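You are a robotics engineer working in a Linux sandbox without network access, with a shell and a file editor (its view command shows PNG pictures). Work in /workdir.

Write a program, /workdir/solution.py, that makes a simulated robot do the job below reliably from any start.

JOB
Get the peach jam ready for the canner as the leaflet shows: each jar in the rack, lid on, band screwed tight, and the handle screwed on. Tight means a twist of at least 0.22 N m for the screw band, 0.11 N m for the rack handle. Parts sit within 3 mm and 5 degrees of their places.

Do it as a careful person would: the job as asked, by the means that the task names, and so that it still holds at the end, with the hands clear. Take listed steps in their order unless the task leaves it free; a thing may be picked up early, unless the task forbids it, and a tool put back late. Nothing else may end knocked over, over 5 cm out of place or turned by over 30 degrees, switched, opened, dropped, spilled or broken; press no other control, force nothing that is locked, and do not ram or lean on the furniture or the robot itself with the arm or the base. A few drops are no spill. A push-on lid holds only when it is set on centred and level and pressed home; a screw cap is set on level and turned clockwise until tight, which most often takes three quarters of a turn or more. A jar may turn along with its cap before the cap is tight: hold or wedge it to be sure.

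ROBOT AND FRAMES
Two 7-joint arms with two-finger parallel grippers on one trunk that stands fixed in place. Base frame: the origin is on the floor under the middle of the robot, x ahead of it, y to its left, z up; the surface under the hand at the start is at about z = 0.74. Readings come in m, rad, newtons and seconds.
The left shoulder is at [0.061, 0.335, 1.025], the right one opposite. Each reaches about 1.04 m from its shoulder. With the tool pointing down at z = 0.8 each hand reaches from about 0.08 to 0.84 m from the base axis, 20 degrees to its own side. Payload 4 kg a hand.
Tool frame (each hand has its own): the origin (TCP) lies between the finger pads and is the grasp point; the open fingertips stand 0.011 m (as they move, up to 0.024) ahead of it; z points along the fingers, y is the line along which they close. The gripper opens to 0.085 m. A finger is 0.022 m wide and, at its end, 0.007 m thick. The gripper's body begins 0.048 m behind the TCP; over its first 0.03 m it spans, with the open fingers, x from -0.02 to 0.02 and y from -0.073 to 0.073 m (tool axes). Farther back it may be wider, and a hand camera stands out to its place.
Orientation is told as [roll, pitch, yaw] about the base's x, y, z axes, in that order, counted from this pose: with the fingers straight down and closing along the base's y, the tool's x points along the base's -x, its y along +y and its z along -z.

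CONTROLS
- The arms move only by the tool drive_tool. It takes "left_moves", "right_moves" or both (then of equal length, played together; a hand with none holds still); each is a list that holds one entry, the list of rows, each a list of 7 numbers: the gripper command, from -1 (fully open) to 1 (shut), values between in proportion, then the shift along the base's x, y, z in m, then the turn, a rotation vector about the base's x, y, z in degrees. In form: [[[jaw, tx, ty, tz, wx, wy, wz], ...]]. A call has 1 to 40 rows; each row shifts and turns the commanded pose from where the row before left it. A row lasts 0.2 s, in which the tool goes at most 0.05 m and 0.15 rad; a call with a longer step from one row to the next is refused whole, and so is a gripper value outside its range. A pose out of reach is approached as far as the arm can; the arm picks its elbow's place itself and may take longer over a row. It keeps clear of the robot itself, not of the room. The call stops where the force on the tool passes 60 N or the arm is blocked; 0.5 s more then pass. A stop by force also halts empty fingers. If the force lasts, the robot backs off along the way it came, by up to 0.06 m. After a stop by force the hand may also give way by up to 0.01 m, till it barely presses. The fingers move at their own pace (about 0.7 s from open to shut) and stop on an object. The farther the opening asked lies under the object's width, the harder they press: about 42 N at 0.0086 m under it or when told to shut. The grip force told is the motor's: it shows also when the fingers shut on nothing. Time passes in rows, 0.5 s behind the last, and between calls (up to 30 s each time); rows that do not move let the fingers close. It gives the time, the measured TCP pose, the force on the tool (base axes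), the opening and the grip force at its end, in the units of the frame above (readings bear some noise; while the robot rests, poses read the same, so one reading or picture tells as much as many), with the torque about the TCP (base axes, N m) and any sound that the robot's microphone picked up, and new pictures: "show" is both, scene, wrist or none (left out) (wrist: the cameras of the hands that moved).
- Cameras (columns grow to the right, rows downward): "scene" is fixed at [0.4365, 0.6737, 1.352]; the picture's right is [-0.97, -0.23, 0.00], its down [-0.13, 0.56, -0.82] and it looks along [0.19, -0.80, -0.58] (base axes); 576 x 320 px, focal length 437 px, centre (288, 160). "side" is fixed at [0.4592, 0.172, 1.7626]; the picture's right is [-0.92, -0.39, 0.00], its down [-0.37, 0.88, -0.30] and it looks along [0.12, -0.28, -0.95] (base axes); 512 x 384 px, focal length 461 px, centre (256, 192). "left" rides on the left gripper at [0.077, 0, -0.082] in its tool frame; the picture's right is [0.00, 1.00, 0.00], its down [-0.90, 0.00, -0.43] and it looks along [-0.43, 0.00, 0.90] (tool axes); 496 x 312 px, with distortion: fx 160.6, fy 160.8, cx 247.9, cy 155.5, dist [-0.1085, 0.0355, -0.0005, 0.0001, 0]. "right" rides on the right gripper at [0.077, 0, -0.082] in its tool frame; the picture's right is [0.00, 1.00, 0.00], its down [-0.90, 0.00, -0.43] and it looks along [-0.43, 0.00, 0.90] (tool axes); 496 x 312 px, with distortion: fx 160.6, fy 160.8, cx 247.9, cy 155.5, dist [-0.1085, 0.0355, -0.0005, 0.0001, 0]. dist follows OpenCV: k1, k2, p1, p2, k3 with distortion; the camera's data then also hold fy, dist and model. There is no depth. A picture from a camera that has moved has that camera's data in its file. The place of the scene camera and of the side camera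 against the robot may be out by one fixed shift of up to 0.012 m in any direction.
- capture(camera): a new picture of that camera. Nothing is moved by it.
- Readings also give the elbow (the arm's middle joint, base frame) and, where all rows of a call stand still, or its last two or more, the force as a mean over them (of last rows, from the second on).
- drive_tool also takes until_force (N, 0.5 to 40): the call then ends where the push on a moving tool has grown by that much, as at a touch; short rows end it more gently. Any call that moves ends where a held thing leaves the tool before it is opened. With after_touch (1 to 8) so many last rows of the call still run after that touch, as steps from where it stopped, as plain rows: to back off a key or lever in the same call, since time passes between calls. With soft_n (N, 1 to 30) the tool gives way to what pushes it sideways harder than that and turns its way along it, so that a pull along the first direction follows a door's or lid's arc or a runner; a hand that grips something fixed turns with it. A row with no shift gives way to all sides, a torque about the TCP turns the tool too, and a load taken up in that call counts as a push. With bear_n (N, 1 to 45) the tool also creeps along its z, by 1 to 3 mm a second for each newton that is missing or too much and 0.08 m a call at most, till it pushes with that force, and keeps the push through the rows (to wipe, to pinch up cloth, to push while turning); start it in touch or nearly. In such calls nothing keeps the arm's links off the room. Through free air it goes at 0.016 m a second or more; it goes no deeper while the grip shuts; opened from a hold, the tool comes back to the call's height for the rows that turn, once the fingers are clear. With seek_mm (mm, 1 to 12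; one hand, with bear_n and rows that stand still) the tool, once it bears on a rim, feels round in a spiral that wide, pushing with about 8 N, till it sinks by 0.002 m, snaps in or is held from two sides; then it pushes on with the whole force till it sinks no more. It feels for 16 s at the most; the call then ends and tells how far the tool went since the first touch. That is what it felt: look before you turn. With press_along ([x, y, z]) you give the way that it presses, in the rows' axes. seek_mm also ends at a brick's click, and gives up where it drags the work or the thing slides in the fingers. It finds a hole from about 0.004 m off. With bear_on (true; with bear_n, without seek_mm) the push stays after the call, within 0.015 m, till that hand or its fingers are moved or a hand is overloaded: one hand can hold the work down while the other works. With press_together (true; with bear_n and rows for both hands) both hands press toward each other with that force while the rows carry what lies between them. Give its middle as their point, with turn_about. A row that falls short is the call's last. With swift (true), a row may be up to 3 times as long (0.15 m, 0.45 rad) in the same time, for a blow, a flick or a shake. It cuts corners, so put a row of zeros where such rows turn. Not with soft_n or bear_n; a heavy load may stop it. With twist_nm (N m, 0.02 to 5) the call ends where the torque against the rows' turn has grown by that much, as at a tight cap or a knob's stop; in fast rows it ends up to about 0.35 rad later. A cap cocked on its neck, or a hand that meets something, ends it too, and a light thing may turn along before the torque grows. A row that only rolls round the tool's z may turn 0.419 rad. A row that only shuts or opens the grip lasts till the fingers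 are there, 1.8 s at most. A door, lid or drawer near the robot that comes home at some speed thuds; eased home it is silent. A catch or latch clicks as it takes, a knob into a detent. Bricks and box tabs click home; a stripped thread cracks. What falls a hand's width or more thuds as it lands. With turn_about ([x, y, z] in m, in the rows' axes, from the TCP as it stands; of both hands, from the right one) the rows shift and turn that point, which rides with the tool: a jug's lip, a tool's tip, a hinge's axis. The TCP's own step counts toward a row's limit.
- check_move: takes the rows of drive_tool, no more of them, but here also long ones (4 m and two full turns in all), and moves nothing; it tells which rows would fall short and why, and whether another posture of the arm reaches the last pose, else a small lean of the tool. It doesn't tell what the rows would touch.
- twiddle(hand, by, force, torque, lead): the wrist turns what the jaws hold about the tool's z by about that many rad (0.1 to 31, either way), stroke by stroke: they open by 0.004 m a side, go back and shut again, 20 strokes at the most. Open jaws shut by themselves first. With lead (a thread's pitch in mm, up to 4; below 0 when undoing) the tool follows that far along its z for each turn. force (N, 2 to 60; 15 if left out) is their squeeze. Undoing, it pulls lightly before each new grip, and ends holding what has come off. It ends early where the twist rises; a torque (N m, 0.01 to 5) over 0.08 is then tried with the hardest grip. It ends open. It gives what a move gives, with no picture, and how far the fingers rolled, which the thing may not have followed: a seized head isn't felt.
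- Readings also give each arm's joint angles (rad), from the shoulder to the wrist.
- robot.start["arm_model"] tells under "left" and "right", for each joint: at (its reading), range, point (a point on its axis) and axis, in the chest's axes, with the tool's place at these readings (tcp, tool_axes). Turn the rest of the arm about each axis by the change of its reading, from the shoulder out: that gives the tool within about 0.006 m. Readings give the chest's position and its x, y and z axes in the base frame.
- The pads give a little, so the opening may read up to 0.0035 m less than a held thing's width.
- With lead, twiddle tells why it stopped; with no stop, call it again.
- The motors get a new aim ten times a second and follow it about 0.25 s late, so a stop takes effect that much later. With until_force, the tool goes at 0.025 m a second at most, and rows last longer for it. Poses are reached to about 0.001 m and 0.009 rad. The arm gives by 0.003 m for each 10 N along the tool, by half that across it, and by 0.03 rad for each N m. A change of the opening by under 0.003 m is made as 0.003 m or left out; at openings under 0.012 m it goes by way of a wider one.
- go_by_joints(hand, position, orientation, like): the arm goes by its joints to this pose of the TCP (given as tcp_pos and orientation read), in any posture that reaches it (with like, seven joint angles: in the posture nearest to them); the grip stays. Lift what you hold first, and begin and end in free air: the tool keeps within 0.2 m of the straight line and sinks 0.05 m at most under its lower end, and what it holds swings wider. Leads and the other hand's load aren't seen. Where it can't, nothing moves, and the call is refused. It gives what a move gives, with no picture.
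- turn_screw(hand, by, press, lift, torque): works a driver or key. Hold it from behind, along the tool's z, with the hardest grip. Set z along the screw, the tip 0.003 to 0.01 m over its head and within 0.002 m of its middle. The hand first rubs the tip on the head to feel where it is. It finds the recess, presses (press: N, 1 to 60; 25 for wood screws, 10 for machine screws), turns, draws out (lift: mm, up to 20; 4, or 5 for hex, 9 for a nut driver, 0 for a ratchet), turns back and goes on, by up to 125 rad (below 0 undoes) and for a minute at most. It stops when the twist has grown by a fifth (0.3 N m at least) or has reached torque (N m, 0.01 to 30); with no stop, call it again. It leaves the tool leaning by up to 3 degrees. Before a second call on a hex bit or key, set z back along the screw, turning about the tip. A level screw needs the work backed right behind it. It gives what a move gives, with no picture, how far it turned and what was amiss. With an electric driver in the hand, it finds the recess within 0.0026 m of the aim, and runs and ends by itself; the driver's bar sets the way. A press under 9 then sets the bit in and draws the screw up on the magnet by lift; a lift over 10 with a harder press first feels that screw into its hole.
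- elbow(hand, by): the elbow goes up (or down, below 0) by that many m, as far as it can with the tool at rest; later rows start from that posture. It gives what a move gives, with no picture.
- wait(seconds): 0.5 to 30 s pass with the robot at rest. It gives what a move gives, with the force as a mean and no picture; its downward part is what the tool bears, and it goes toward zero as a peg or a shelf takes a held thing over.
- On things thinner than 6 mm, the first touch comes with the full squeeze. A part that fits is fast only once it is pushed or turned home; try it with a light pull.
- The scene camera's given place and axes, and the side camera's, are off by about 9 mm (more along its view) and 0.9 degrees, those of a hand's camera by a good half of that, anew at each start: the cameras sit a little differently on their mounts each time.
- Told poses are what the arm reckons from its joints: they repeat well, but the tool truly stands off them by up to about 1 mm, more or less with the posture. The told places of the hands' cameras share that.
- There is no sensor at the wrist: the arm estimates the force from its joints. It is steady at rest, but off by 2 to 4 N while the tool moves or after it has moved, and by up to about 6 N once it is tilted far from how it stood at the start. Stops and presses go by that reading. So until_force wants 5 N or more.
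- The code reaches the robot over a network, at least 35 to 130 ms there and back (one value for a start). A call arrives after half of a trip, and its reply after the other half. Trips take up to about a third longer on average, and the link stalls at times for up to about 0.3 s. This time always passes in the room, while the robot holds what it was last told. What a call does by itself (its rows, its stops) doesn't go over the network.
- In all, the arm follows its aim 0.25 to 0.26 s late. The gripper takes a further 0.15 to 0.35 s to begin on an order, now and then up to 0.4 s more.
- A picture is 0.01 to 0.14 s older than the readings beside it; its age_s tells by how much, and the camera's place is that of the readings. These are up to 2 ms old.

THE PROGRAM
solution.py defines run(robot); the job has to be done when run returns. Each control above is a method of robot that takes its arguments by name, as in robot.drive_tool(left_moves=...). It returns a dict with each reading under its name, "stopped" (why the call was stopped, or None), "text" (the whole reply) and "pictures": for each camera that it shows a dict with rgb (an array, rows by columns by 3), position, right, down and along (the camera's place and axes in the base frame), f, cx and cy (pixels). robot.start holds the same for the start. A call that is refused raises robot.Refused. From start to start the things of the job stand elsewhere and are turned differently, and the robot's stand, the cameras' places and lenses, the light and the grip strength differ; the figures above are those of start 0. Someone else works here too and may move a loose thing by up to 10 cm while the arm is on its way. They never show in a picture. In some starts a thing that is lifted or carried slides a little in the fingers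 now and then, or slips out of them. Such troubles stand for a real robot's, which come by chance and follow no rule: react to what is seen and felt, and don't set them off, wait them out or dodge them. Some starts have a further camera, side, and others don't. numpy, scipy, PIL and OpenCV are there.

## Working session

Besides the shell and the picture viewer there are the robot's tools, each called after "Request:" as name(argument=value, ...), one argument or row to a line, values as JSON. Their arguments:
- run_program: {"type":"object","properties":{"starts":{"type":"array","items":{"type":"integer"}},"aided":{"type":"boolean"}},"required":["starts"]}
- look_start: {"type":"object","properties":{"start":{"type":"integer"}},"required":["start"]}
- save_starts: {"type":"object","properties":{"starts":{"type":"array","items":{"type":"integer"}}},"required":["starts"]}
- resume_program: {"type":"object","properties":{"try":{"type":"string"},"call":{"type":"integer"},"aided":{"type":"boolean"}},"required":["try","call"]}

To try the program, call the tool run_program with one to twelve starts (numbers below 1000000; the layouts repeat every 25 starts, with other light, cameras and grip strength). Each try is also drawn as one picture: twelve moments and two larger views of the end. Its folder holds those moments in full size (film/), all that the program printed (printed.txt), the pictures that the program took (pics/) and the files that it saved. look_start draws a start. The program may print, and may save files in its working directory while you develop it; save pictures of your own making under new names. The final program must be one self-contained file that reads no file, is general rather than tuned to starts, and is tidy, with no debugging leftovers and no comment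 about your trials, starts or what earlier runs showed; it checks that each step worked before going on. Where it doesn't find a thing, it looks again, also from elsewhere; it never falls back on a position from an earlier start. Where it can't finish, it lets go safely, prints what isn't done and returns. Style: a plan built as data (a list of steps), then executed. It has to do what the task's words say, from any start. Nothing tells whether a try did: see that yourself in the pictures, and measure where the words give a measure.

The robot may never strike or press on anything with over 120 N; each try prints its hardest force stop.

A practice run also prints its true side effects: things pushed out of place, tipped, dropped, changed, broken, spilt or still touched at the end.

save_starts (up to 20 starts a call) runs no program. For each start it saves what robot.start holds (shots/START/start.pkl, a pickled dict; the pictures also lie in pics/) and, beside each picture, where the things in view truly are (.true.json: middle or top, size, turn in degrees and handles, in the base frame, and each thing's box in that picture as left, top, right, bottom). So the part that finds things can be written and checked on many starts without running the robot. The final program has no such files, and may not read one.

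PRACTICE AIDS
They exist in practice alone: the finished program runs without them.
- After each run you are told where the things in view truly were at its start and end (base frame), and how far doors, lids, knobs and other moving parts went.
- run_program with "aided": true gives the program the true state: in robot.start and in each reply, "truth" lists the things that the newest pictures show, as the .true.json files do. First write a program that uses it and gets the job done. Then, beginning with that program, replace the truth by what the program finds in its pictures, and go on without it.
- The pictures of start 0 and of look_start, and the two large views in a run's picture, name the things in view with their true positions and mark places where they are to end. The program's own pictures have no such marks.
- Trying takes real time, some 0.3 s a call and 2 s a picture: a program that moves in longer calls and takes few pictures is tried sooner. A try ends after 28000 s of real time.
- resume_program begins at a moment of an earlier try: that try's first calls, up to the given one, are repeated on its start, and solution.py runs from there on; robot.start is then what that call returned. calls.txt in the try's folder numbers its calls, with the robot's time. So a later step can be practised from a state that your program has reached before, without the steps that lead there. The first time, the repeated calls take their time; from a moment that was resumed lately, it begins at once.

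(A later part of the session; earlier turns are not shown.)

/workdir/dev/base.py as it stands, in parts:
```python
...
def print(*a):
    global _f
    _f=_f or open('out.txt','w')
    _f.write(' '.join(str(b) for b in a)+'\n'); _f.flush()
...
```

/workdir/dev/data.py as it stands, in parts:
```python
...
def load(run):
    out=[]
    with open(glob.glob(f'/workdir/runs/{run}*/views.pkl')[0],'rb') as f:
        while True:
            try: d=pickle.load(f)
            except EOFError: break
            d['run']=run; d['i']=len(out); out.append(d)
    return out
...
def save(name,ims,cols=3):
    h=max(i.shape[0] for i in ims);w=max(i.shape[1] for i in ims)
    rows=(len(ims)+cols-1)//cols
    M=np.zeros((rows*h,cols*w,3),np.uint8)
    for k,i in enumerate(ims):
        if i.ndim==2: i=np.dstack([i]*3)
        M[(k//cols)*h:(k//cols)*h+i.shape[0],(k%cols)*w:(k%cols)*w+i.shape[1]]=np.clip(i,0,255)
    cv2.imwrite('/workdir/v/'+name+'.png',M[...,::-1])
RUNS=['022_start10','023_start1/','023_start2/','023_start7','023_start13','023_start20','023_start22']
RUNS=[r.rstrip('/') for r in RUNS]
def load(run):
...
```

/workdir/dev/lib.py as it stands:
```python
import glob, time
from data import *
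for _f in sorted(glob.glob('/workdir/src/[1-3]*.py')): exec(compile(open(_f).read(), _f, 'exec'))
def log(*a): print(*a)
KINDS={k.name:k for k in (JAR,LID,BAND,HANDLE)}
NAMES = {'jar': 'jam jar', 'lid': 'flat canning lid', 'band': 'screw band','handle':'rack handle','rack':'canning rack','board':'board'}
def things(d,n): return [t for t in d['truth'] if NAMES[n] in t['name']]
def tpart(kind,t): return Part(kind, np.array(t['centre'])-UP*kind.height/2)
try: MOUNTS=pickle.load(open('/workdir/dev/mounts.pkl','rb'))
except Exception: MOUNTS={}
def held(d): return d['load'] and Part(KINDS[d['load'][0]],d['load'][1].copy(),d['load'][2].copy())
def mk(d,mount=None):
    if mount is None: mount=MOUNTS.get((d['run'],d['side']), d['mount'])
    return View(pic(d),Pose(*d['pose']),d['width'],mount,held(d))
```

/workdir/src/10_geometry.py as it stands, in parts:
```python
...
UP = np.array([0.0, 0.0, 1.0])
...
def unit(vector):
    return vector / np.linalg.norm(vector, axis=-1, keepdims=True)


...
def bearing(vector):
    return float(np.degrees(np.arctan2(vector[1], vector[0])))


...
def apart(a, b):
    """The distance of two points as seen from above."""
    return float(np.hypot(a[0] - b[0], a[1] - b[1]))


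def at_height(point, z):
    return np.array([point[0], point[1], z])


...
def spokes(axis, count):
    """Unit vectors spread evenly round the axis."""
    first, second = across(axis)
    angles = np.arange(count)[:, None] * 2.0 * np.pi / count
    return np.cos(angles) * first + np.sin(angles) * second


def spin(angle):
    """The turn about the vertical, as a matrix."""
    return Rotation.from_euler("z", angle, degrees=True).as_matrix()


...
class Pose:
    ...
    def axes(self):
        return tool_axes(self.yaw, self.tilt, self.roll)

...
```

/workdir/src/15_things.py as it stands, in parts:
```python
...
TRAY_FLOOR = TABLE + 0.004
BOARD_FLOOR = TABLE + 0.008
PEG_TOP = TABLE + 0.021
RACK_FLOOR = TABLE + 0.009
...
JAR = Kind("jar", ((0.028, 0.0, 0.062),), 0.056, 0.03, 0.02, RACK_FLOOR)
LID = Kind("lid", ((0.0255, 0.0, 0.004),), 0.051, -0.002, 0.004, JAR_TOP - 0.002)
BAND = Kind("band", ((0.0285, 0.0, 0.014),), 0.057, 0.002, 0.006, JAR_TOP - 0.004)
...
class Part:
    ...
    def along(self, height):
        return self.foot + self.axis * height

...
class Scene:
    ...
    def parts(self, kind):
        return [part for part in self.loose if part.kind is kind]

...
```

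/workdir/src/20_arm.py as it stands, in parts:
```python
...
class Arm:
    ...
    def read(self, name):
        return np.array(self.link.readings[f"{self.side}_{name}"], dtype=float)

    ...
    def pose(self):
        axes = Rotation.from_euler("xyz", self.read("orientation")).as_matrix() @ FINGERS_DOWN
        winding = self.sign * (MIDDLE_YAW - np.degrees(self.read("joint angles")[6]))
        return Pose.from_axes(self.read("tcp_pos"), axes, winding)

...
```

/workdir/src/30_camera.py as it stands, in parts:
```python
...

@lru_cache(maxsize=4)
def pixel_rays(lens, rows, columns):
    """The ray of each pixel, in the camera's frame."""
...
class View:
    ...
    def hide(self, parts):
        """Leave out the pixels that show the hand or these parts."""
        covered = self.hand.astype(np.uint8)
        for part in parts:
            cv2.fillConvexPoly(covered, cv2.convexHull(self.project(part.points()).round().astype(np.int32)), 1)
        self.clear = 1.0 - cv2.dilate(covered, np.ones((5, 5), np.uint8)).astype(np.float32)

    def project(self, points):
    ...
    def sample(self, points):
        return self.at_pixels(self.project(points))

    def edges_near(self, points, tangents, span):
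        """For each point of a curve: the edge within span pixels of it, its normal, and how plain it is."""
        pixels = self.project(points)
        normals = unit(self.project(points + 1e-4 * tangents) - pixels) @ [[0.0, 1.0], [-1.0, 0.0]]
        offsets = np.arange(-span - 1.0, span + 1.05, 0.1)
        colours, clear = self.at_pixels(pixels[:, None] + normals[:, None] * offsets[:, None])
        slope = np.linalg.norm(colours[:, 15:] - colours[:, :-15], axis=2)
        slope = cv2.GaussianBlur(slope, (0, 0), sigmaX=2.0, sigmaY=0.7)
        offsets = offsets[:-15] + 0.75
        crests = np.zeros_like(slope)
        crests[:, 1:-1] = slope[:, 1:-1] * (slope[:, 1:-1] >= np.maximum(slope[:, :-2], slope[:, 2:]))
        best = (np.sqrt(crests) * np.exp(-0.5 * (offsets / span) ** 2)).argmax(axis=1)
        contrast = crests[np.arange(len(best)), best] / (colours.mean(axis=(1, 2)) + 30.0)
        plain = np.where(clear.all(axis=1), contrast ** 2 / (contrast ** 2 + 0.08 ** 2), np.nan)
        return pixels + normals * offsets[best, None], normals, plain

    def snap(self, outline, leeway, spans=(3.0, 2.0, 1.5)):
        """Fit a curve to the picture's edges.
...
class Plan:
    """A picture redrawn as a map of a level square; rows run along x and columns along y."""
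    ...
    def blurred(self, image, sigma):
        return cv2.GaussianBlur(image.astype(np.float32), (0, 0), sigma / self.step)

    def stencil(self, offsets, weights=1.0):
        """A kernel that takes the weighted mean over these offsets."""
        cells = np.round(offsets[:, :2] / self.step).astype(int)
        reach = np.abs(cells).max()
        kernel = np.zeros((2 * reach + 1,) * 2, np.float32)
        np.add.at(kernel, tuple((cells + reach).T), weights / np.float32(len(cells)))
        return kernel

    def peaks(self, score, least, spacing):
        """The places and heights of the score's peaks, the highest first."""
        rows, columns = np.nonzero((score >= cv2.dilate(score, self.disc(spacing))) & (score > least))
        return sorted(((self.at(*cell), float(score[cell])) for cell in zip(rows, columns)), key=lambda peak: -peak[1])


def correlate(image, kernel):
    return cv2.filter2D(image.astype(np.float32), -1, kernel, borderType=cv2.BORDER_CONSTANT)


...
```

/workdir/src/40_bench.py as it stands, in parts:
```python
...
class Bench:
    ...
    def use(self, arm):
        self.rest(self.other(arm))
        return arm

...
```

View /workdir/v/a.png

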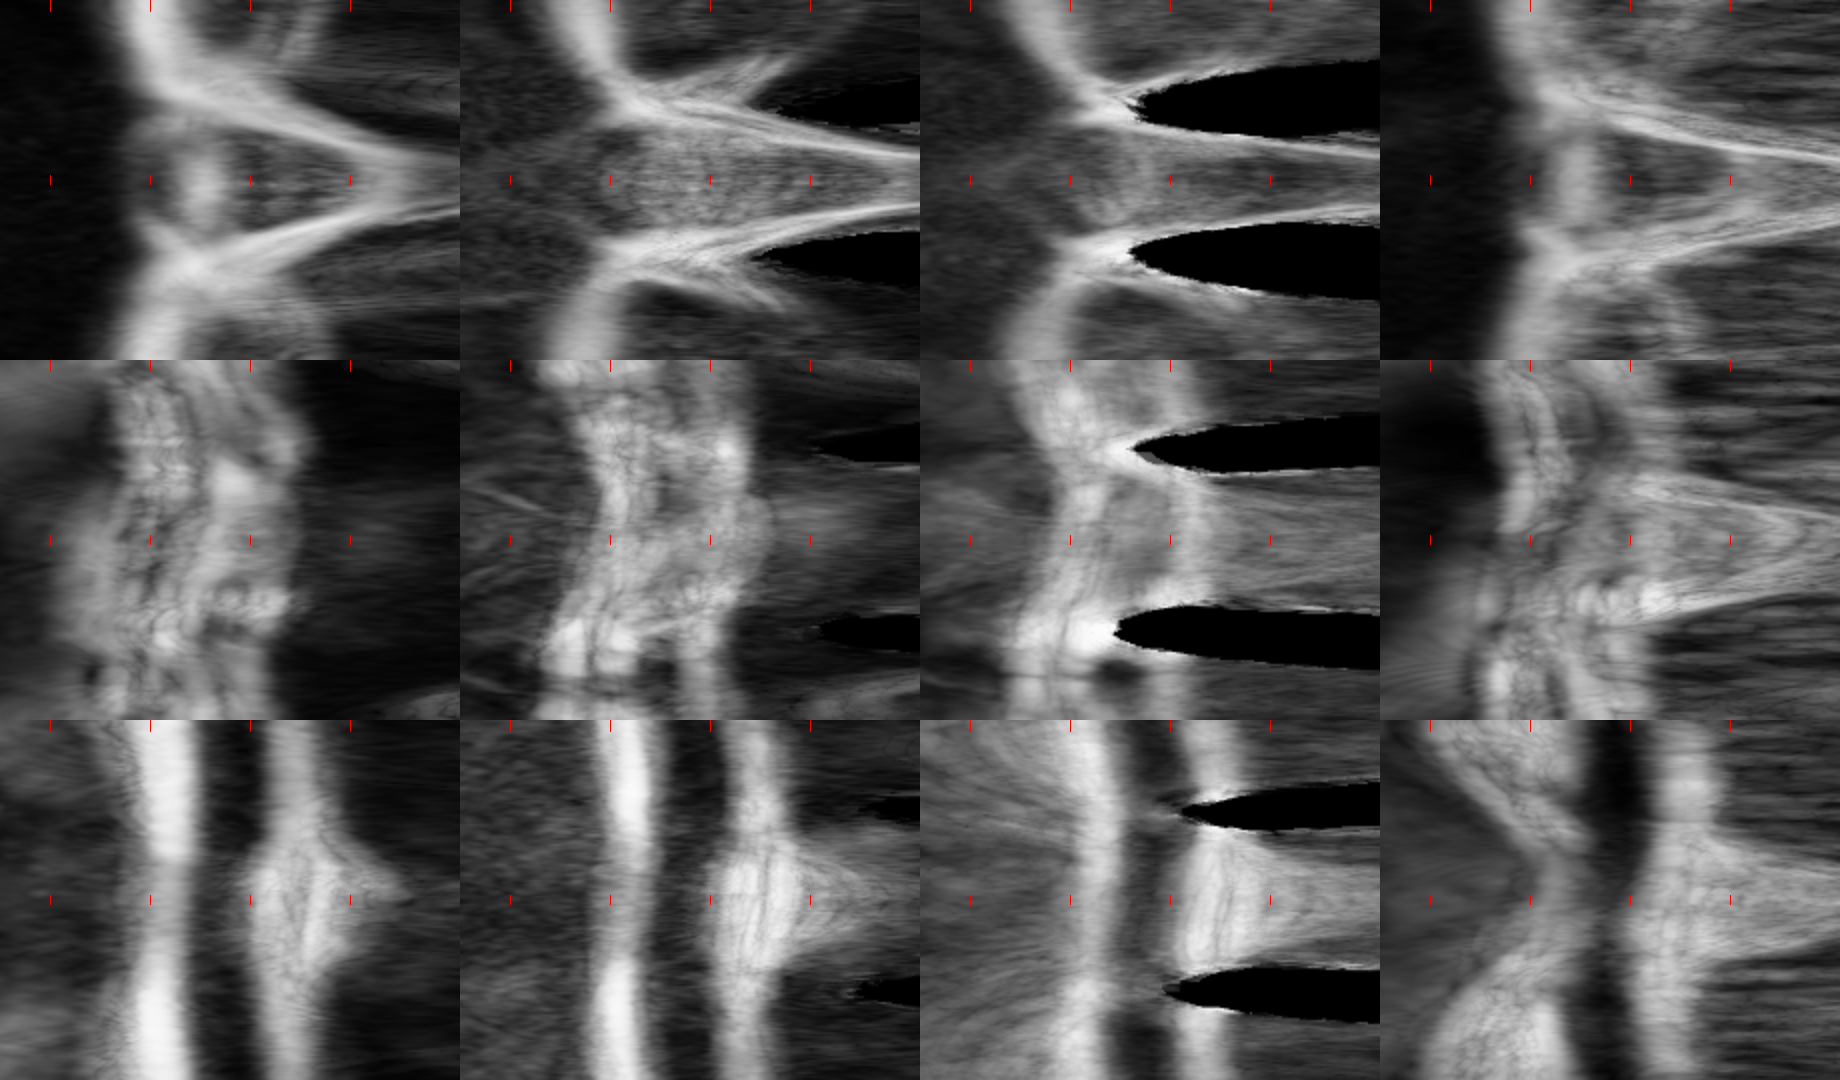

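```bash
cd /workdir && python3 - <<'E'
p='src/30_camera.py'; s=open(p).read()
s=s.replace('''        slope = np.linalg.norm(colours[:, 15:] - colours[:, :-15], axis=2)
        slope = cv2.GaussianBlur(slope, (0, 0), sigmaX=2.0, sigmaY=0.7)
''','''        colours = cv2.GaussianBlur(colours, (0, 0), sigmaX=2.0, sigmaY=0.6)
        slope = np.linalg.norm(contrast(colours[:, 15:] - colours[:, :-15], colours.mean(axis=1, keepdims=True)), axis=2)
''')
s=s.replace('''        contrast = crests[np.arange(len(best)), best] / (colours.mean(axis=(1, 2)) + 30.0)
        plain = np.where(clear.all(axis=1), contrast ** 2 / (contrast ** 2 + 0.08 ** 2), np.nan)
''','''        strength = crests[np.arange(len(best)), best] ** 2
        plain = np.where(clear.all(axis=1), strength / (strength + FAINT ** 2), np.nan)
''')
s=s.replace('''@lru_cache(maxsize=4)
def pixel_rays''','''FAINT = 0.06


def contrast(change, colour):
    """A change of colour as a share of the brightness, with mere shading counted less than a change of hue."""
    hue = unit(colour + 1.0)
    shading = hue * (change * hue).sum(axis=-1, keepdims=True)
    return (change - 0.7 * shading) / (colour.mean(axis=-1, keepdims=True) + 30.0)


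@lru_cache(maxsize=4)
def pixel_rays''')
s=s.replace('''    def peaks(self''','''    def grain(self, sigma):
        """The direction of the edge at each spot, as a complex number of twice its angle, near 1 for a plain edge."""
        colour = self.blurred(self.rgb, sigma)
        slopes = [contrast(2.5 * sigma * slope, colour) for slope in np.gradient(colour, self.step, axis=(0, 1))]
        doubled = (slopes[0] + 1j * slopes[1]) ** 2
        return doubled.sum(axis=2) / (np.abs(doubled).sum(axis=2) + FAINT ** 2) * self.clear

    def support(self, grain, offsets, normals):
        """For a curve shifted to each spot: the share of it that lies on edges of the right direction."""
        doubled = (normals[:, 0] + 1j * normals[:, 1]) ** 2
        agreement = sum(correlate(part(grain), self.stencil(offsets, part(doubled))) for part in (np.real, np.imag))
        return agreement / np.maximum(correlate(self.clear, self.stencil(offsets)), 0.6)

    def peaks(self''')
open(p,'w').write(s)
E
cat > src/32_parts.py <<'E'


# ---------------------------------------------------------------------------
# Seeing jars, lids and bands
# ---------------------------------------------------------------------------

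# The circles that show on each kind, as (radius, height over the foot, degrees of arc round the far side).
RIMS = {JAR: ((0.0212, 0.0535, 360.0),),
        LID: ((0.0255, 0.003, 360.0),),
        BAND: ((0.0208, 0.014, 360.0), (0.0275, 0.0135, 220.0))}


def rim_outline(view, part, swell=0.0):
    """Points on the circles that show on a part, and the tangents there."""
    away = unit(np.cross(part.axis, np.cross(part.foot - view.place, part.axis)))
    points, tangents = [], []
    for radius, height, arc in RIMS[part.kind]:
        angles = np.radians(np.arange(2.5 - arc / 2, arc / 2, 5.0))[:, None]
        out = np.cos(angles) * away + np.sin(angles) * np.cross(part.axis, away)
        points.append(part.along(height) + (radius + swell) * out)
        tangents.append(np.cross(part.axis, out))
    return np.vstack(points), np.vstack(tangents)


def rim_peaks(view, kind, foot, reach, least):
    """Where an upright part may stand, within reach of a foot and level with it; the likeliest first."""
    height = RIMS[kind][0][1]
    pixel = np.linalg.norm(foot + UP * height - view.place) / view.lens[0]
    plan = Plan(view, foot + UP * height, reach + kind.width / 2 + 0.003, max(0.5 * min(pixel, 0.002), reach / 300.0))
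    out = spokes(UP, 180)
    radii = [radius for radius, _, _ in RIMS[kind]]
    score = plan.support(plan.grain(min(pixel, 0.0018) * 0.8), np.vstack([r * out for r in radii]), np.vstack([out] * len(radii)))
    return [(at_height(place, foot[2]), height) for place, height in plan.peaks(score, least, 0.004) if apart(place, foot) < reach]


def fit_upright(view, part):
    """An upright part of known height, fitted to the edges near it; and how well it fits."""
    def moved(x):
        return Part(part.kind, part.foot + [x[0], x[1], 0.0])

    x, fit = view.snap(lambda x: rim_outline(view, moved(x), x[2]), np.array([0.005, 0.005, 0.0002]), spans=(1.5, 1.2))
    fit_upright.swell = x[2]
    return moved(x), fit


def fit_free(view, part, hinge, sway):
    """A part of unknown height that may have turned about a hinge, fitted to the edges near it."""
    def moved(x):
        axis = Rotation.from_rotvec(hinge * x[3]).apply(part.axis)
        return Part(part.kind, part.top + x[:3] - axis * part.kind.height, axis)

    x, fit = view.snap(lambda x: rim_outline(view, moved(x)), np.array([0.005, 0.005, 0.005, sway]), spans=(2.0, 1.5, 1.2))
    return moved(x), fit
E
cat > dev/t5.py <<'E'
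from lib import *
import sys
rng=np.random.default_rng(0)
GOOD=['022_start10','023_start7','023_start13','023_start20','023_start22']
for kind in [KINDS[k] for k in sys.argv[1:]]:
    acc={}
    for r in GOOD:
        D=[d for d in load(r) if d['step'].startswith('put '+kind.name)]
        for k,d in enumerate(D):
            v=mk(d); v.hide([])
            T=[tpart(kind,t) for t in things(d,kind.name)]
            if not T: continue
            p=min(T,key=lambda p:apart(p.foot,d['pose'][0]+v.pose.axes[:,2]*0.03))
            st=0 if d['tag'].startswith('pick') else 1 if d['tag'].startswith('close') else 2 if d['load'] else 3
            pk=rim_peaks(v,kind,p.foot,0.01,0.05)
            if not pk: print('none',r,d['i']); continue
            q,f=fit_upright(v,Part(kind,pk[0][0])); sw=fit_upright.swell
            g,f2=fit_free(v,q,v.pose.axes[:,1],1e-4)
            A=spin(bearing(v.place-p.top))
            e=(q.foot-p.foot)@A; e2=(g.foot-p.foot)@A
            acc.setdefault(st,[]).append([*e[:2]*1e3,sw*1e3,*e2*1e3,pk[0][1],pk[1][1] if len(pk)>1 else 0,f])
            if np.linalg.norm(e)>0.002: print('big',r,d['i'],st,e*1e3,pk[0][1],f)
    for st in sorted(acc):
        a=np.array(acc[st]); np.set_printoptions(precision=2)
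        print(kind.name,st,len(a),'mean',a.mean(0),'sd',a.std(0)[:6],'min',a.min(0)[6:],'max2nd',a[:,7].max().round(2))
E
cd dev; time python3 t5.py jar lid band
```

```text
jar 0 20 mean [ 0.01 -0.03  0.4   2.27  0.04  4.06  0.85  0.14  0.72] sd [0.57 0.71 0.12 1.14 0.72 1.16] min [0.76 0.   0.57] max2nd 0.56
jar 1 20 mean [-0.11 -0.08  0.24  0.93 -0.08  1.04  0.72  0.11  0.74] sd [0.69 0.75 0.11 0.67 0.74 0.36] min [0.58 0.   0.57] max2nd 0.56
jar 2 40 mean [-0.05 -0.24  0.24  1.09 -0.23  1.15  0.7   0.12  0.71] sd [0.79 0.63 0.11 0.97 0.63 0.59] min [0.6  0.   0.56] max2nd 0.49
jar 3 20 mean [0.05 0.07 0.27 1.3  0.05 2.57 0.82 0.32 0.66] sd [0.62 0.8  0.14 1.2  0.83 1.65] min [0.76 0.   0.48] max2nd 0.55
big 022_start10 40 2 [ 6.21 -1.56  0.  ] 0.6556473970413208 0.484937744140625
big 022_start10 41 3 [2.96 0.37 0.  ] 0.48603957891464233 0.45386876000298393
big 023_start7 42 3 [2.25 0.54 0.  ] 0.596224308013916 0.4886196454366048
big 023_start13 53 2 [-0.57 -1.93  0.  ] 0.8147698640823364 0.8352801852756077
big 023_start20 42 2 [-0.46  1.98  0.  ] 0.712499737739563 0.6391104028580037
big 023_start20 49 3 [2.34 0.13 0.  ] 0.587151825428009 0.5018290943569608
big 023_start20 59 3 [ 0.36 -2.    0.  ] 0.6445373296737671 0.5390727784898546
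big 023_start22 55 0 [-2.17 -1.49  0.  ] 0.7250523567199707 0.4176342752244737
big 023_start22 59 3 [ 1.53 -2.5   0.  ] 0.6709291934967041 0.585654788547092
lid 0 20 mean [-0.16  0.06 -0.4  -1.88  0.17 -4.87  0.75  0.12  0.6 ] sd [0.94 1.05 0.39 1.83 1.15 3.94] min [0.63 0.   0.42] max2nd 0.41
lid 1 20 mean [-0.02 -0.56  0.18  0.47 -0.56  0.87  0.72  0.2   0.75] sd [0.76 0.42 0.1  0.81 0.42 0.41] min [0.66 0.   0.65] max2nd 0.5
lid 2 40 mean [ 0.21 -0.5   0.15  0.68 -0.52  0.81  0.75  0.25  0.76] sd [1.15 0.7  0.15 1.1  0.71 0.84] min [0.6  0.   0.48] max2nd 0.65
lid 3 20 mean [ 1.08 -0.59 -0.12  0.42 -0.58 -1.28  0.63  0.46  0.57] sd [0.84 0.87 0.25 1.84 0.82 3.38] min [0.49 0.   0.45] max2nd 0.61
big 023_start13 64 3 [ 5.28 -1.88  0.  ] 0.5371252298355103 0.46615613740066003
band 0 20 mean [ 0.07 -0.32 -0.04 -0.14 -0.33 -0.46  0.83  0.33  0.86] sd [0.52 0.43 0.1  0.65 0.43 0.93] min [0.73 0.   0.75] max2nd 0.62
band 1 18 mean [ 0.05 -0.39  0.07  0.24 -0.39  0.32  0.83  0.42  0.83] sd [0.59 0.32 0.08 0.66 0.32 0.47] min [0.77 0.   0.72] max2nd 0.52
band 2 36 mean [ 0.28 -0.43  0.07  0.45 -0.43  0.31  0.78  0.42  0.79] sd [0.66 0.44 0.11 0.76 0.44 0.55] min [0.66 0.   0.55] max2nd 0.64
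band 3 22 mean [ 0.53 -0.38  0.09  0.86 -0.38  0.88  0.7   0.31  0.68] sd [1.26 0.61 0.12 1.42 0.57 0.91] min [0.54 0.   0.46] max2nd 0.67
real	0m20.695s
user	0m20.642s
sys	0m0.220s
```

```bash
cd /workdir/dev && cat >> lib.py <<'E'
def overlay(v,parts,centre=None,half=45,k=4,colors=((0,255,0),(255,0,0),(0,128,255),(255,0,255))):
    c=v.project(parts[0].top if centre is None else centre).round().astype(int)
    im=cv2.warpAffine(v.rgb,np.array([[k,0,-(c[0]-half)*k],[0,k,-(c[1]-half)*k]],float),(2*half*k,)*2,flags=cv2.INTER_CUBIC).clip(0,255).astype(np.uint8)
    for p,col in zip(parts,colors):
        for u in v.project(rim_outline(v,p)[0] if p.kind in RIMS else p.points()): cv2.circle(im,tuple(((u-c+half)*k).round().astype(int).tolist()),1,col,-1)
    return im
E
cat > t6.py <<'E'
from lib import *
ims=[]
for r,i,kind in(('022_start10',40,LID),('022_start10',41,LID),('023_start7',42,LID),('023_start20',49,LID),('023_start22',55,LID),('023_start22',59,LID),('023_start13',64,BAND),('023_start13',53,LID)):
    d=load(r)[i]; v=mk(d); v.hide([])
    T=[tpart(kind,t) for t in things(d,kind.name)]
    p=min(T,key=lambda p:apart(p.foot,d['pose'][0]+v.pose.axes[:,2]*0.03))
    pk=rim_peaks(v,kind,p.foot,0.01,0.05); q,f=fit_upright(v,Part(kind,pk[0][0]))
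    print([(((a-p.foot)*1e3).round(1)[:2],round(b,2)) for a,b in pk])
    ims.append(overlay(v,[p,q],half=50))
save('a',ims,4)
E
python3 t6.py
```

```text
[(array([6.4, 1.9]), 0.66), (array([0.4, 0.4]), 0.64), (array([-1.5, -6. ]), 0.5)]
[(array([2.3, 1.7]), 0.49), (array([ 1.7, -4.5]), 0.48), (array([-3.4,  6.2]), 0.26)]
[(array([2.3, 0.6]), 0.6), (array([7.3, 0. ]), 0.53), (array([-5.6, -3.4]), 0.33), (array([-2.8,  5.6]), 0.31)]
[(array([2.4, 0.6]), 0.59), (array([7.1, 3.5]), 0.55), (array([ 5.9, -7.7]), 0.32), (array([-9.4,  0. ]), 0.2)]
[(array([ 0. , -2.3]), 0.73)]
[(array([ 1.7, -2.9]), 0.67)]
[(array([4.6, 2.3]), 0.54), (array([-0.6, -0.6]), 0.53), (array([-3.5,  5.2]), 0.37)]
[(array([ 0. , -1.7]), 0.81)]
```

View /workdir/v/a.png

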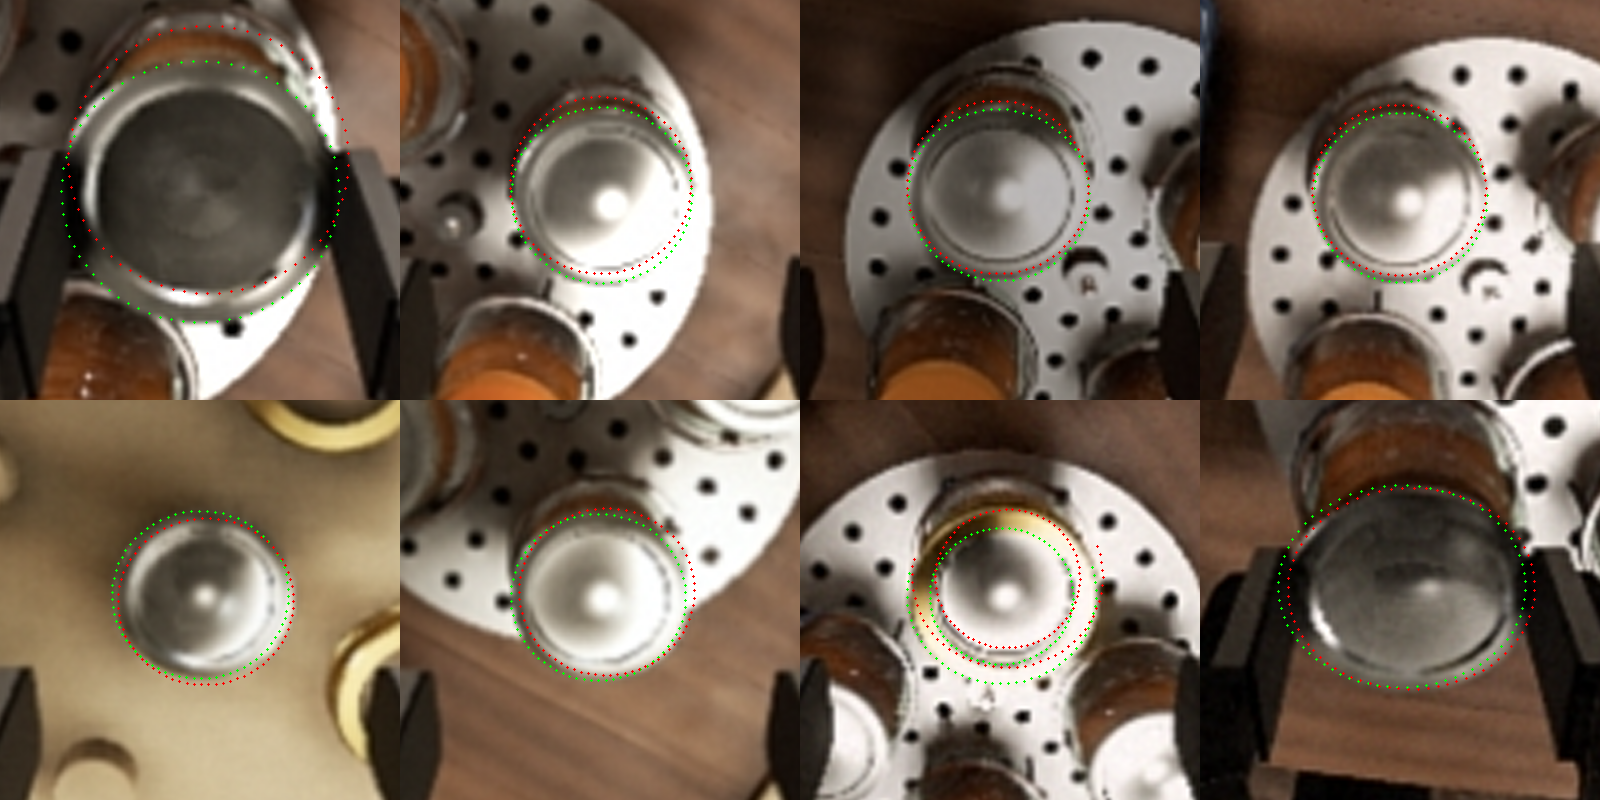

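```bash
cd /workdir && sed -i 's/JAR: ((0.0212, 0.0535, 360.0),)/JAR: ((0.0215, 0.0535, 360.0),)/; s/LID: ((0.0255, 0.003, 360.0),)/LID: ((0.0256, 0.003, 360.0), (0.0204, 0.003, 360.0))/' src/32_parts.py && python3 - <<'E'
p='/workdir/src/30_camera.py'; s=open(p).read()
s=s.replace('''        doubled = (slopes[0] + 1j * slopes[1]) ** 2
        return doubled.sum(axis=2) / (np.abs(doubled).sum(axis=2) + FAINT ** 2) * self.clear
''','''        doubled = (slopes[0] + 1j * slopes[1]) ** 2
        grain = doubled.sum(axis=2) / (np.abs(doubled).sum(axis=2) + 4.0 * FAINT ** 2) * self.clear
        return self.blurred(grain.real, sigma / 2) + 1j * self.blurred(grain.imag, sigma / 2)
''')
open(p,'w').write(s)
p='/workdir/dev/t5.py'; s=open(p).read()
s=s.replace("[*e[:2]*1e3,sw*1e3,*e2*1e3,","[*e[:2]*1e3,sw*1e3,*((pk[0][0]-p.foot)@A)[:2]*1e3,e2[2]*1e3,")
open(p,'w').write(s)
E
cd dev; time python3 t5.py jar lid band
```

```text
big 023_start7 22 3 [ 1.7379 -1.3351  0.    ] 0.6698988080024719 0.6528597937689887
jar 0 20 mean [0.12 0.03 0.24 0.03 0.06 2.52 0.69 0.12 0.75] sd [0.6  0.73 0.12 0.52 0.78 1.28] min [0.58 0.   0.59] max2nd 0.51
jar 1 20 mean [-0.06 -0.08 -0.01 -0.17 -0.13  0.03  0.58  0.07  0.75] sd [0.66 0.75 0.09 0.7  0.79 0.32] min [0.4  0.   0.62] max2nd 0.51
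jar 2 40 mean [ 0.01 -0.24  0.03 -0.11 -0.25  0.19  0.53  0.05  0.71] sd [0.77 0.65 0.12 0.79 0.67 0.56] min [0.42 0.   0.53] max2nd 0.36
jar 3 20 mean [0.15 0.05 0.17 0.4  0.17 1.47 0.63 0.27 0.67] sd [0.75 0.78 0.22 0.62 0.64 1.96] min [0.56 0.   0.5 ] max2nd 0.46
big 022_start10 37 0 [-2.1  -0.53  0.  ] 0.3608461618423462 0.3951859474182129
big 022_start10 47 0 [-2.92 -1.07  0.  ] 0.38345855474472046 0.48231368594699436
big 023_start7 38 0 [-1.4  -3.41  0.  ] 0.3679080307483673 0.4297987355126275
big 023_start13 42 2 [-1.33 -2.02  0.  ] 0.5111556649208069 0.6280486628694354
big 023_start13 43 2 [-1.52 -1.53  0.  ] 0.517454206943512 0.7412310645693825
big 023_start13 44 3 [5.68 1.94 0.  ] 0.32468968629837036 0.4266931215922038
big 023_start13 46 1 [-1.87 -0.77  0.  ] 0.48270106315612793 0.6698963377210829
big 023_start13 49 3 [ 1.71 -1.19  0.  ] 0.3455270528793335 0.5169876946343316
big 023_start13 58 2 [-0.39 -2.65  0.  ] 0.42365482449531555 0.5717054944519603
big 023_start13 59 3 [ 1.59 -1.22  0.  ] 0.4011303782463074 0.6359839969211154
big 023_start20 40 0 [1.78 1.03 0.  ] 0.4461126923561096 0.5485571755303277
big 023_start20 45 0 [ 3.8  -0.72  0.  ] 0.3725292384624481 0.45796744028727215
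big 023_start20 49 3 [7.79 1.46 0.  ] 0.31116798520088196 0.4744028515285916
big 023_start20 54 3 [ 2.6  -0.93  0.  ] 0.45335623621940613 0.4914801385667589
big 023_start20 55 0 [-2.29 -0.31  0.  ] 0.36878377199172974 0.5078372425503201
big 023_start22 40 0 [ 2.3  -3.34  0.  ] 0.3684581518173218 0.44746971130371094
big 023_start22 43 2 [ 1.15 -1.82  0.  ] 0.5164238214492798 0.6105901427188162
big 023_start22 45 0 [-1.98 -2.22  0.  ] 0.3604034185409546 0.4424744447072347
big 023_start22 47 2 [ 1.46 -2.    0.  ] 0.4310449957847595 0.46708801814488005
big 023_start22 54 3 [2.08 0.17 0.  ] 0.29340046644210815 0.4714023802015517
big 023_start22 55 0 [-2.57 -1.36  0.  ] 0.3906030058860779 0.5034199820624458
lid 0 20 mean [ 0.15 -0.57 -0.25  0.16 -0.78 -4.55  0.39  0.12  0.48] sd [1.78 1.24 0.2  1.95 1.48 2.62] min [0.3  0.   0.39] max2nd 0.37
lid 1 20 mean [-0.47 -0.37  0.06 -0.61 -0.3   0.65  0.41  0.01  0.57] sd [0.75 0.45 0.14 0.85 0.51 0.53] min [0.3  0.   0.47] max2nd 0.27
lid 2 40 mean [ 0.   -0.7   0.04 -0.15 -0.56  0.16  0.49  0.06  0.6 ] sd [0.8  0.79 0.21 0.99 0.92 1.34] min [0.41 0.   0.47] max2nd 0.4
lid 3 20 mean [ 1.8  -0.12 -0.03  1.82  0.05 -0.86  0.35  0.18  0.49] sd [1.82 0.95 0.23 1.88 0.9  2.54] min [0.25 0.   0.41] max2nd 0.34
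big 023_start13 64 3 [ 5.28 -1.88  0.  ] 0.39947324991226196 0.46615613740066003
band 0 20 mean [ 0.07 -0.32 -0.04  0.43 -0.2  -0.46  0.67  0.31  0.86] sd [0.52 0.43 0.1  0.64 0.49 0.93] min [0.56 0.   0.75] max2nd 0.5
band 1 18 mean [ 0.05 -0.39  0.07  0.51 -0.42  0.32  0.68  0.34  0.83] sd [0.58 0.32 0.08 0.65 0.37 0.47] min [0.62 0.28 0.72] max2nd 0.43
band 2 36 mean [ 0.28 -0.44  0.07  0.65 -0.43  0.32  0.65  0.31  0.8 ] sd [0.66 0.43 0.1  0.73 0.47 0.55] min [0.53 0.   0.59] max2nd 0.54
band 3 22 mean [ 0.53 -0.38  0.09  0.72 -0.33  0.87  0.54  0.25  0.68] sd [1.25 0.61 0.11 1.31 0.7  0.91] min [0.4  0.   0.46] max2nd 0.53
real	0m23.868s
user	0m23.908s
sys	0m0.144s
```

```bash
cd /workdir && sed -i 's/LID: ((0.0256, 0.003, 360.0), (0.0204, 0.003, 360.0))/LID: ((0.0256, 0.003, 360.0),)/' src/32_parts.py && python3 - <<'E'
p='/workdir/src/30_camera.py'; s=open(p).read()
s=s.replace('''        grain = doubled.sum(axis=2) / (np.abs(doubled).sum(axis=2) + 4.0 * FAINT ** 2) * self.clear
        return self.blurred(grain.real, sigma / 2) + 1j * self.blurred(grain.imag, sigma / 2)
''','''        return doubled.sum(axis=2) / (np.abs(doubled).sum(axis=2) + FAINT ** 2) * self.clear
''')
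open(p,'w').write(s)
E
cat > dev/t7.py <<'E'
from lib import *
import matplotlib; matplotlib.use('Agg')
E
cd dev; python3 t7.py 2>&1 | tail -1
cat > t7.py <<'E'
from lib import *
def tint(v,c,radii,white):
    P=np.array([c+r*spokes(UP,32) for r in radii]); col,cl=v.sample(P)
    if cl.mean()<0.3: return [np.nan]*4
    col=col[cl]; sat=(col.max(1)>245).mean(); col=(col+2)/white
    r,g,b=np.log(col).T
    return [np.median(r-b),np.median(r-g),np.median(g),sat]
rows=[]
for r in RUNS:
    D=load(r); W={}
    for d in D:
        if 'calibrate' in d['tag']:
            v=mk(d); T=things(d,'rack')[0]; p=Plan(v,at_height(T['centre'],RACK_FLOOR),0.06,0.002); c=p.rgb[p.clear]; c=c[(c.max(1)<240)&(c.min(1)>60)]
            W.setdefault(d['side'],[]).append(np.median(c/c.mean(1,keepdims=True),0))
    print(r,{k:np.array(w).round(2).tolist()[::2] for k,w in W.items()})
    W={k:np.median(w,0) for k,w in W.items()}
    for d in D:
        if 'survey' in d['tag'] or d['tag'].startswith('pick') and d['i']%3==0:
            v=mk(d); c0=v.place+v.axes[:,2]*(0.75-v.place[2])/v.axes[2,2]
            for kind,z in((JAR,TRAY_FLOOR),(LID,PEG_TOP),(BAND,BOARD_FLOOR-0.004)):
                for f,s in rim_peaks(v,kind,at_height(c0,z),0.3 if 'survey' in d['tag'] else 0.12,0.45):
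                    lab='none'
                    for k2 in (JAR,LID,BAND):
                        for t in things(d,k2.name):
                            if apart(t['centre'],f)<0.008 : lab=k2.name
                            elif apart(t['centre'],f)<0.035 and lab=='none': lab='near'
                    c=f+UP*RIMS[kind][0][1]
                    rows.append((kind.name,lab,s,*tint(v,c,(0.005,0.01,0.015),W[d['side']]),*tint(v,c,(0.023,0.025),W[d['side']]),*tint(v,c,(0.034,0.038),W[d['side']]),r,d['i'],f))
pickle.dump(rows,open('/tmp/rows.pkl','wb'))
np.set_printoptions(precision=2)
for k in('jar','lid','band'):
    for lab in('jar','lid','band','near','none'):
        a=np.array([x[2:15] for x in rows if x[0]==k and x[1]==lab],float)
        if len(a): 
            print(k,lab,len(a)); 
            for q in (0,5,50,95,100) if k==lab else (5,50,100): print('    ',q,np.nanpercentile(a,q,axis=0))
E
time python3 t7.py
```

```text
ModuleNotFoundError: No module named 'matplotlib'
022_start10 {'left': [[0.9900000095367432, 1.0, 1.0099999904632568], [1.0, 1.0, 1.0], [0.9800000190734863, 1.0, 1.0199999809265137]], 'right': [[1.0499999523162842, 1.0099999904632568, 0.9399999976158142], [1.059999942779541, 1.0099999904632568, 0.9300000071525574], [1.0399999618530273, 1.0099999904632568, 0.949999988079071]]}
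023_start1 {'left': [[1.0299999713897705, 1.0099999904632568, 0.9700000286102295], [1.0399999618530273, 1.0099999904632568, 0.949999988079071], [1.0199999809265137, 1.0099999904632568, 0.9700000286102295]], 'right': [[1.0800000429153442, 0.9900000095367432, 0.9300000071525574], [1.090000033378601, 0.9900000095367432, 0.9200000166893005], [1.059999942779541, 0.9900000095367432, 0.949999988079071]]}
023_start2 {'left': [[1.0399999618530273, 1.0099999904632568, 0.9399999976158142], [1.0499999523162842, 1.0199999809265137, 0.9300000071525574], [1.0399999618530273, 1.0099999904632568, 0.9399999976158142]], 'right': [[1.059999942779541, 1.0, 0.9399999976158142], [1.0700000524520874, 1.0099999904632568, 0.9300000071525574], [1.0399999618530273, 1.0, 0.949999988079071]]}
023_start7 {'left': [[1.0299999713897705, 1.0199999809265137, 0.949999988079071], [1.0499999523162842, 1.0199999809265137, 0.9300000071525574], [1.0299999713897705, 1.0199999809265137, 0.949999988079071]], 'right': [[1.0499999523162842, 1.0, 0.9399999976158142], [1.0700000524520874, 1.0099999904632568, 0.9200000166893005], [1.0299999713897705, 1.0, 0.9700000286102295]]}
023_start13 {'left': [[1.0399999618530273, 1.0, 0.9599999785423279], [1.0499999523162842, 1.0099999904632568, 0.9399999976158142], [1.0399999618530273, 1.0099999904632568, 0.9599999785423279]], 'right': [[1.0499999523162842, 1.0, 0.949999988079071], [1.059999942779541, 1.0, 0.9399999976158142], [1.0299999713897705, 1.0, 0.9700000286102295]]}
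023_start20 {'left': [[1.0299999713897705, 1.0099999904632568, 0.9700000286102295], [1.0399999618530273, 1.0099999904632568, 0.9399999976158142], [1.0299999713897705, 1.0099999904632568, 0.9599999785423279]], 'right': [[1.0700000524520874, 1.0, 0.9300000071525574], [1.0800000429153442, 1.0, 0.9200000166893005], [1.0499999523162842, 1.0, 0.949999988079071]]}
023_start22 {'left': [[1.0800000429153442, 1.0199999809265137, 0.8999999761581421], [1.090000033378601, 1.0199999809265137, 0.8899999856948853], [1.0700000524520874, 1.0199999809265137, 0.9100000262260437]], 'right': [[1.059999942779541, 1.0199999809265137, 0.9200000166893005], [1.0800000429153442, 1.0199999809265137, 0.8999999761581421], [1.0399999618530273, 1.0099999904632568, 0.9399999976158142]]}
jar jar 66
     0 [ 0.46  0.02  0.01  4.12  0.    0.08  0.03  3.63  0.   -0.82 -0.38  3.68  0.  ]
     5 [ 0.7   0.87  0.34  4.23  0.    0.31  0.25  3.8   0.   -0.77 -0.36  3.87  0.  ]
     50 [ 0.91  1.25  0.46  4.84  0.    0.75  0.41  4.09  0.   -0.59 -0.24  4.15  0.  ]
     95 [0.94 1.68 0.69 5.01 0.   1.01 0.51 4.36 0.   0.42 0.25 4.47 0.  ]
     100 [0.95 1.82 0.73 5.31 0.94 1.09 0.54 4.61 0.   0.57 0.32 4.55 0.  ]
jar lid 16
     5 [ 0.66 -0.05 -0.02  4.36  0.    0.2   0.07  4.11  0.    0.26  0.1   4.3   0.  ]
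     50 [0.77 0.01 0.   5.05 0.22 0.32 0.12 4.7  0.   0.4  0.15 4.71 0.  ]
     100 [0.9  0.12 0.04 5.47 0.46 0.44 0.17 5.09 0.09 0.49 0.19 5.09 0.09]
jar band 20
     5 [0.64 0.37 0.15 2.53 0.   0.2  0.06 3.87 0.   0.24 0.07 3.92 0.  ]
     50 [0.73 0.47 0.2  4.26 0.   0.48 0.17 4.7  0.   0.4  0.16 4.64 0.  ]
     100 [0.92 1.17 0.58 5.46 0.43 0.78 0.37 5.22 0.33 0.53 0.28 5.23 0.2 ]
jar near 258
     5 [ 0.48 -0.02 -0.01  3.19  0.    0.02  0.05  3.79  0.   -0.72 -0.33  3.85  0.  ]
     50 [0.72 0.41 0.17 4.64 0.   0.46 0.17 4.56 0.   0.35 0.13 4.7  0.  ]
     100 [0.9  1.83 0.73 5.49 0.65 1.02 0.59 5.45 0.45 0.75 0.35 5.29 0.12]
jar none 106
     5 [ 0.47 -0.02 -0.01  2.25  0.   -0.    0.    3.52  0.   -0.02 -0.01  3.69  0.  ]
     50 [0.54 0.13 0.04 4.74 0.   0.09 0.03 4.76 0.   0.07 0.02 4.93 0.  ]
     100 [0.84 1.53 0.62 5.35 0.2  0.89 0.26 5.26 0.28 1.08 0.35 5.38 0.39]
lid jar 48
     5 [ 0.49  1.11  0.38  3.94  0.    0.28  0.34  3.7   0.   -0.77 -0.36  3.72  0.  ]
     50 [ 0.63  1.29  0.48  4.73  0.    1.05  0.47  4.32  0.   -0.67 -0.29  4.03  0.  ]
     100 [ 0.97  1.83  0.73  5.    0.55  1.33  0.61  4.78  0.36 -0.11 -0.04  4.69  0.14]
lid lid 73
     0 [ 0.46 -0.09 -0.05  3.93  0.   -0.01 -0.01  3.87  0.    0.09  0.06  3.4   0.  ]
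     5 [ 0.55 -0.05 -0.02  4.35  0.    0.03  0.01  4.22  0.    0.23  0.09  4.19  0.  ]
     50 [0.79 0.04 0.01 4.84 0.02 0.09 0.03 4.79 0.   0.38 0.14 4.81 0.  ]
     95 [0.85 0.15 0.06 5.34 0.34 0.23 0.09 5.19 0.17 0.52 0.21 5.12 0.  ]
     100 [0.87 1.52 0.59 5.52 0.58 1.21 0.52 5.37 0.23 0.7  0.26 5.23 0.  ]
lid band 121
     5 [ 0.54  0.35  0.14  2.44  0.    0.11 -0.01  3.9   0.    0.27  0.09  3.89  0.  ]
     50 [0.71 0.42 0.17 4.47 0.   0.73 0.21 4.52 0.   0.38 0.14 4.79 0.  ]
     100 [0.94 1.37 0.61 5.13 0.   1.14 0.42 5.56 1.   0.75 0.37 5.27 0.05]
lid near 112
     5 [ 0.49  0.04  0.02  2.94  0.    0.13  0.05  3.74  0.   -0.67 -0.29  3.78  0.  ]
     50 [0.79 1.03 0.39 4.74 0.   0.92 0.37 4.44 0.   0.34 0.12 4.23 0.  ]
     100 [0.95 1.8  0.72 5.5  0.94 1.59 0.65 5.41 0.45 0.81 0.36 5.29 0.2 ]
lid none 78
     5 [ 0.46 -0.06 -0.02  2.15  0.   -0.02 -0.    2.43  0.    0.    0.    3.64  0.  ]
     50 [0.54 0.12 0.04 4.84 0.   0.11 0.04 4.73 0.   0.07 0.02 4.88 0.  ]
     100 [0.73 0.56 0.21 5.51 0.53 0.51 0.25 5.49 0.46 0.57 0.31 5.28 0.39]
band jar 38
     5 [ 0.45  1.08  0.36  3.93  0.    0.1   0.25  3.72  0.   -0.78 -0.36  3.78  0.  ]
     50 [ 0.52  1.26  0.47  4.81  0.    0.96  0.44  4.36  0.   -0.68 -0.31  4.02  0.  ]
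     100 [ 0.79  1.6   0.67  5.01  0.    1.41  0.57  4.85  0.   -0.5  -0.21  4.39  0.  ]
band lid 91
     5 [ 0.47 -0.06 -0.02  4.28  0.    0.02  0.    4.34  0.    0.29  0.1   4.15  0.  ]
     50 [0.53 0.04 0.01 4.84 0.02 0.09 0.03 4.77 0.   0.38 0.14 4.79 0.  ]
     100 [0.63 1.49 0.57 5.54 0.68 0.78 0.4  5.36 0.33 0.75 0.27 5.21 0.  ]
band band 87
     0 [ 0.47  0.29  0.1   2.07  0.   -0.1  -0.08  3.75  0.    0.22  0.07  3.65  0.  ]
     5 [ 0.58  0.34  0.13  2.58  0.   -0.03 -0.04  3.93  0.    0.25  0.08  3.87  0.  ]
     50 [0.77 0.4  0.17 4.48 0.   0.7  0.19 4.74 0.   0.37 0.14 4.81 0.  ]
     95 [0.94 0.87 0.49 5.05 0.   1.07 0.29 5.54 0.9  0.62 0.31 5.21 0.  ]
     100 [0.95 1.16 0.61 5.14 0.07 1.23 0.33 5.56 1.   0.75 0.38 5.26 0.02]
band near 78
     5 [ 0.46  0.06  0.03  3.68  0.    0.28  0.08  3.84  0.   -0.68 -0.31  3.83  0.  ]
     50 [ 0.63  1.18  0.44  4.81  0.    1.06  0.43  4.63  0.   -0.2  -0.03  4.16  0.  ]
     100 [0.77 1.79 0.72 5.38 0.98 1.51 0.64 5.41 0.42 0.76 0.35 5.02 0.14]
band none 34
     5 [0.46 0.02 0.   4.09 0.   0.06 0.02 4.15 0.   0.03 0.01 4.32 0.  ]
     50 [0.51 0.12 0.04 4.91 0.   0.11 0.04 4.78 0.   0.06 0.02 5.   0.  ]
     100 [0.69 1.42 0.66 5.45 0.41 1.23 0.5  5.4  0.36 0.6  0.32 5.28 0.39]
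real	0m36.899s
user	0m35.298s
sys	0m2.790s
```

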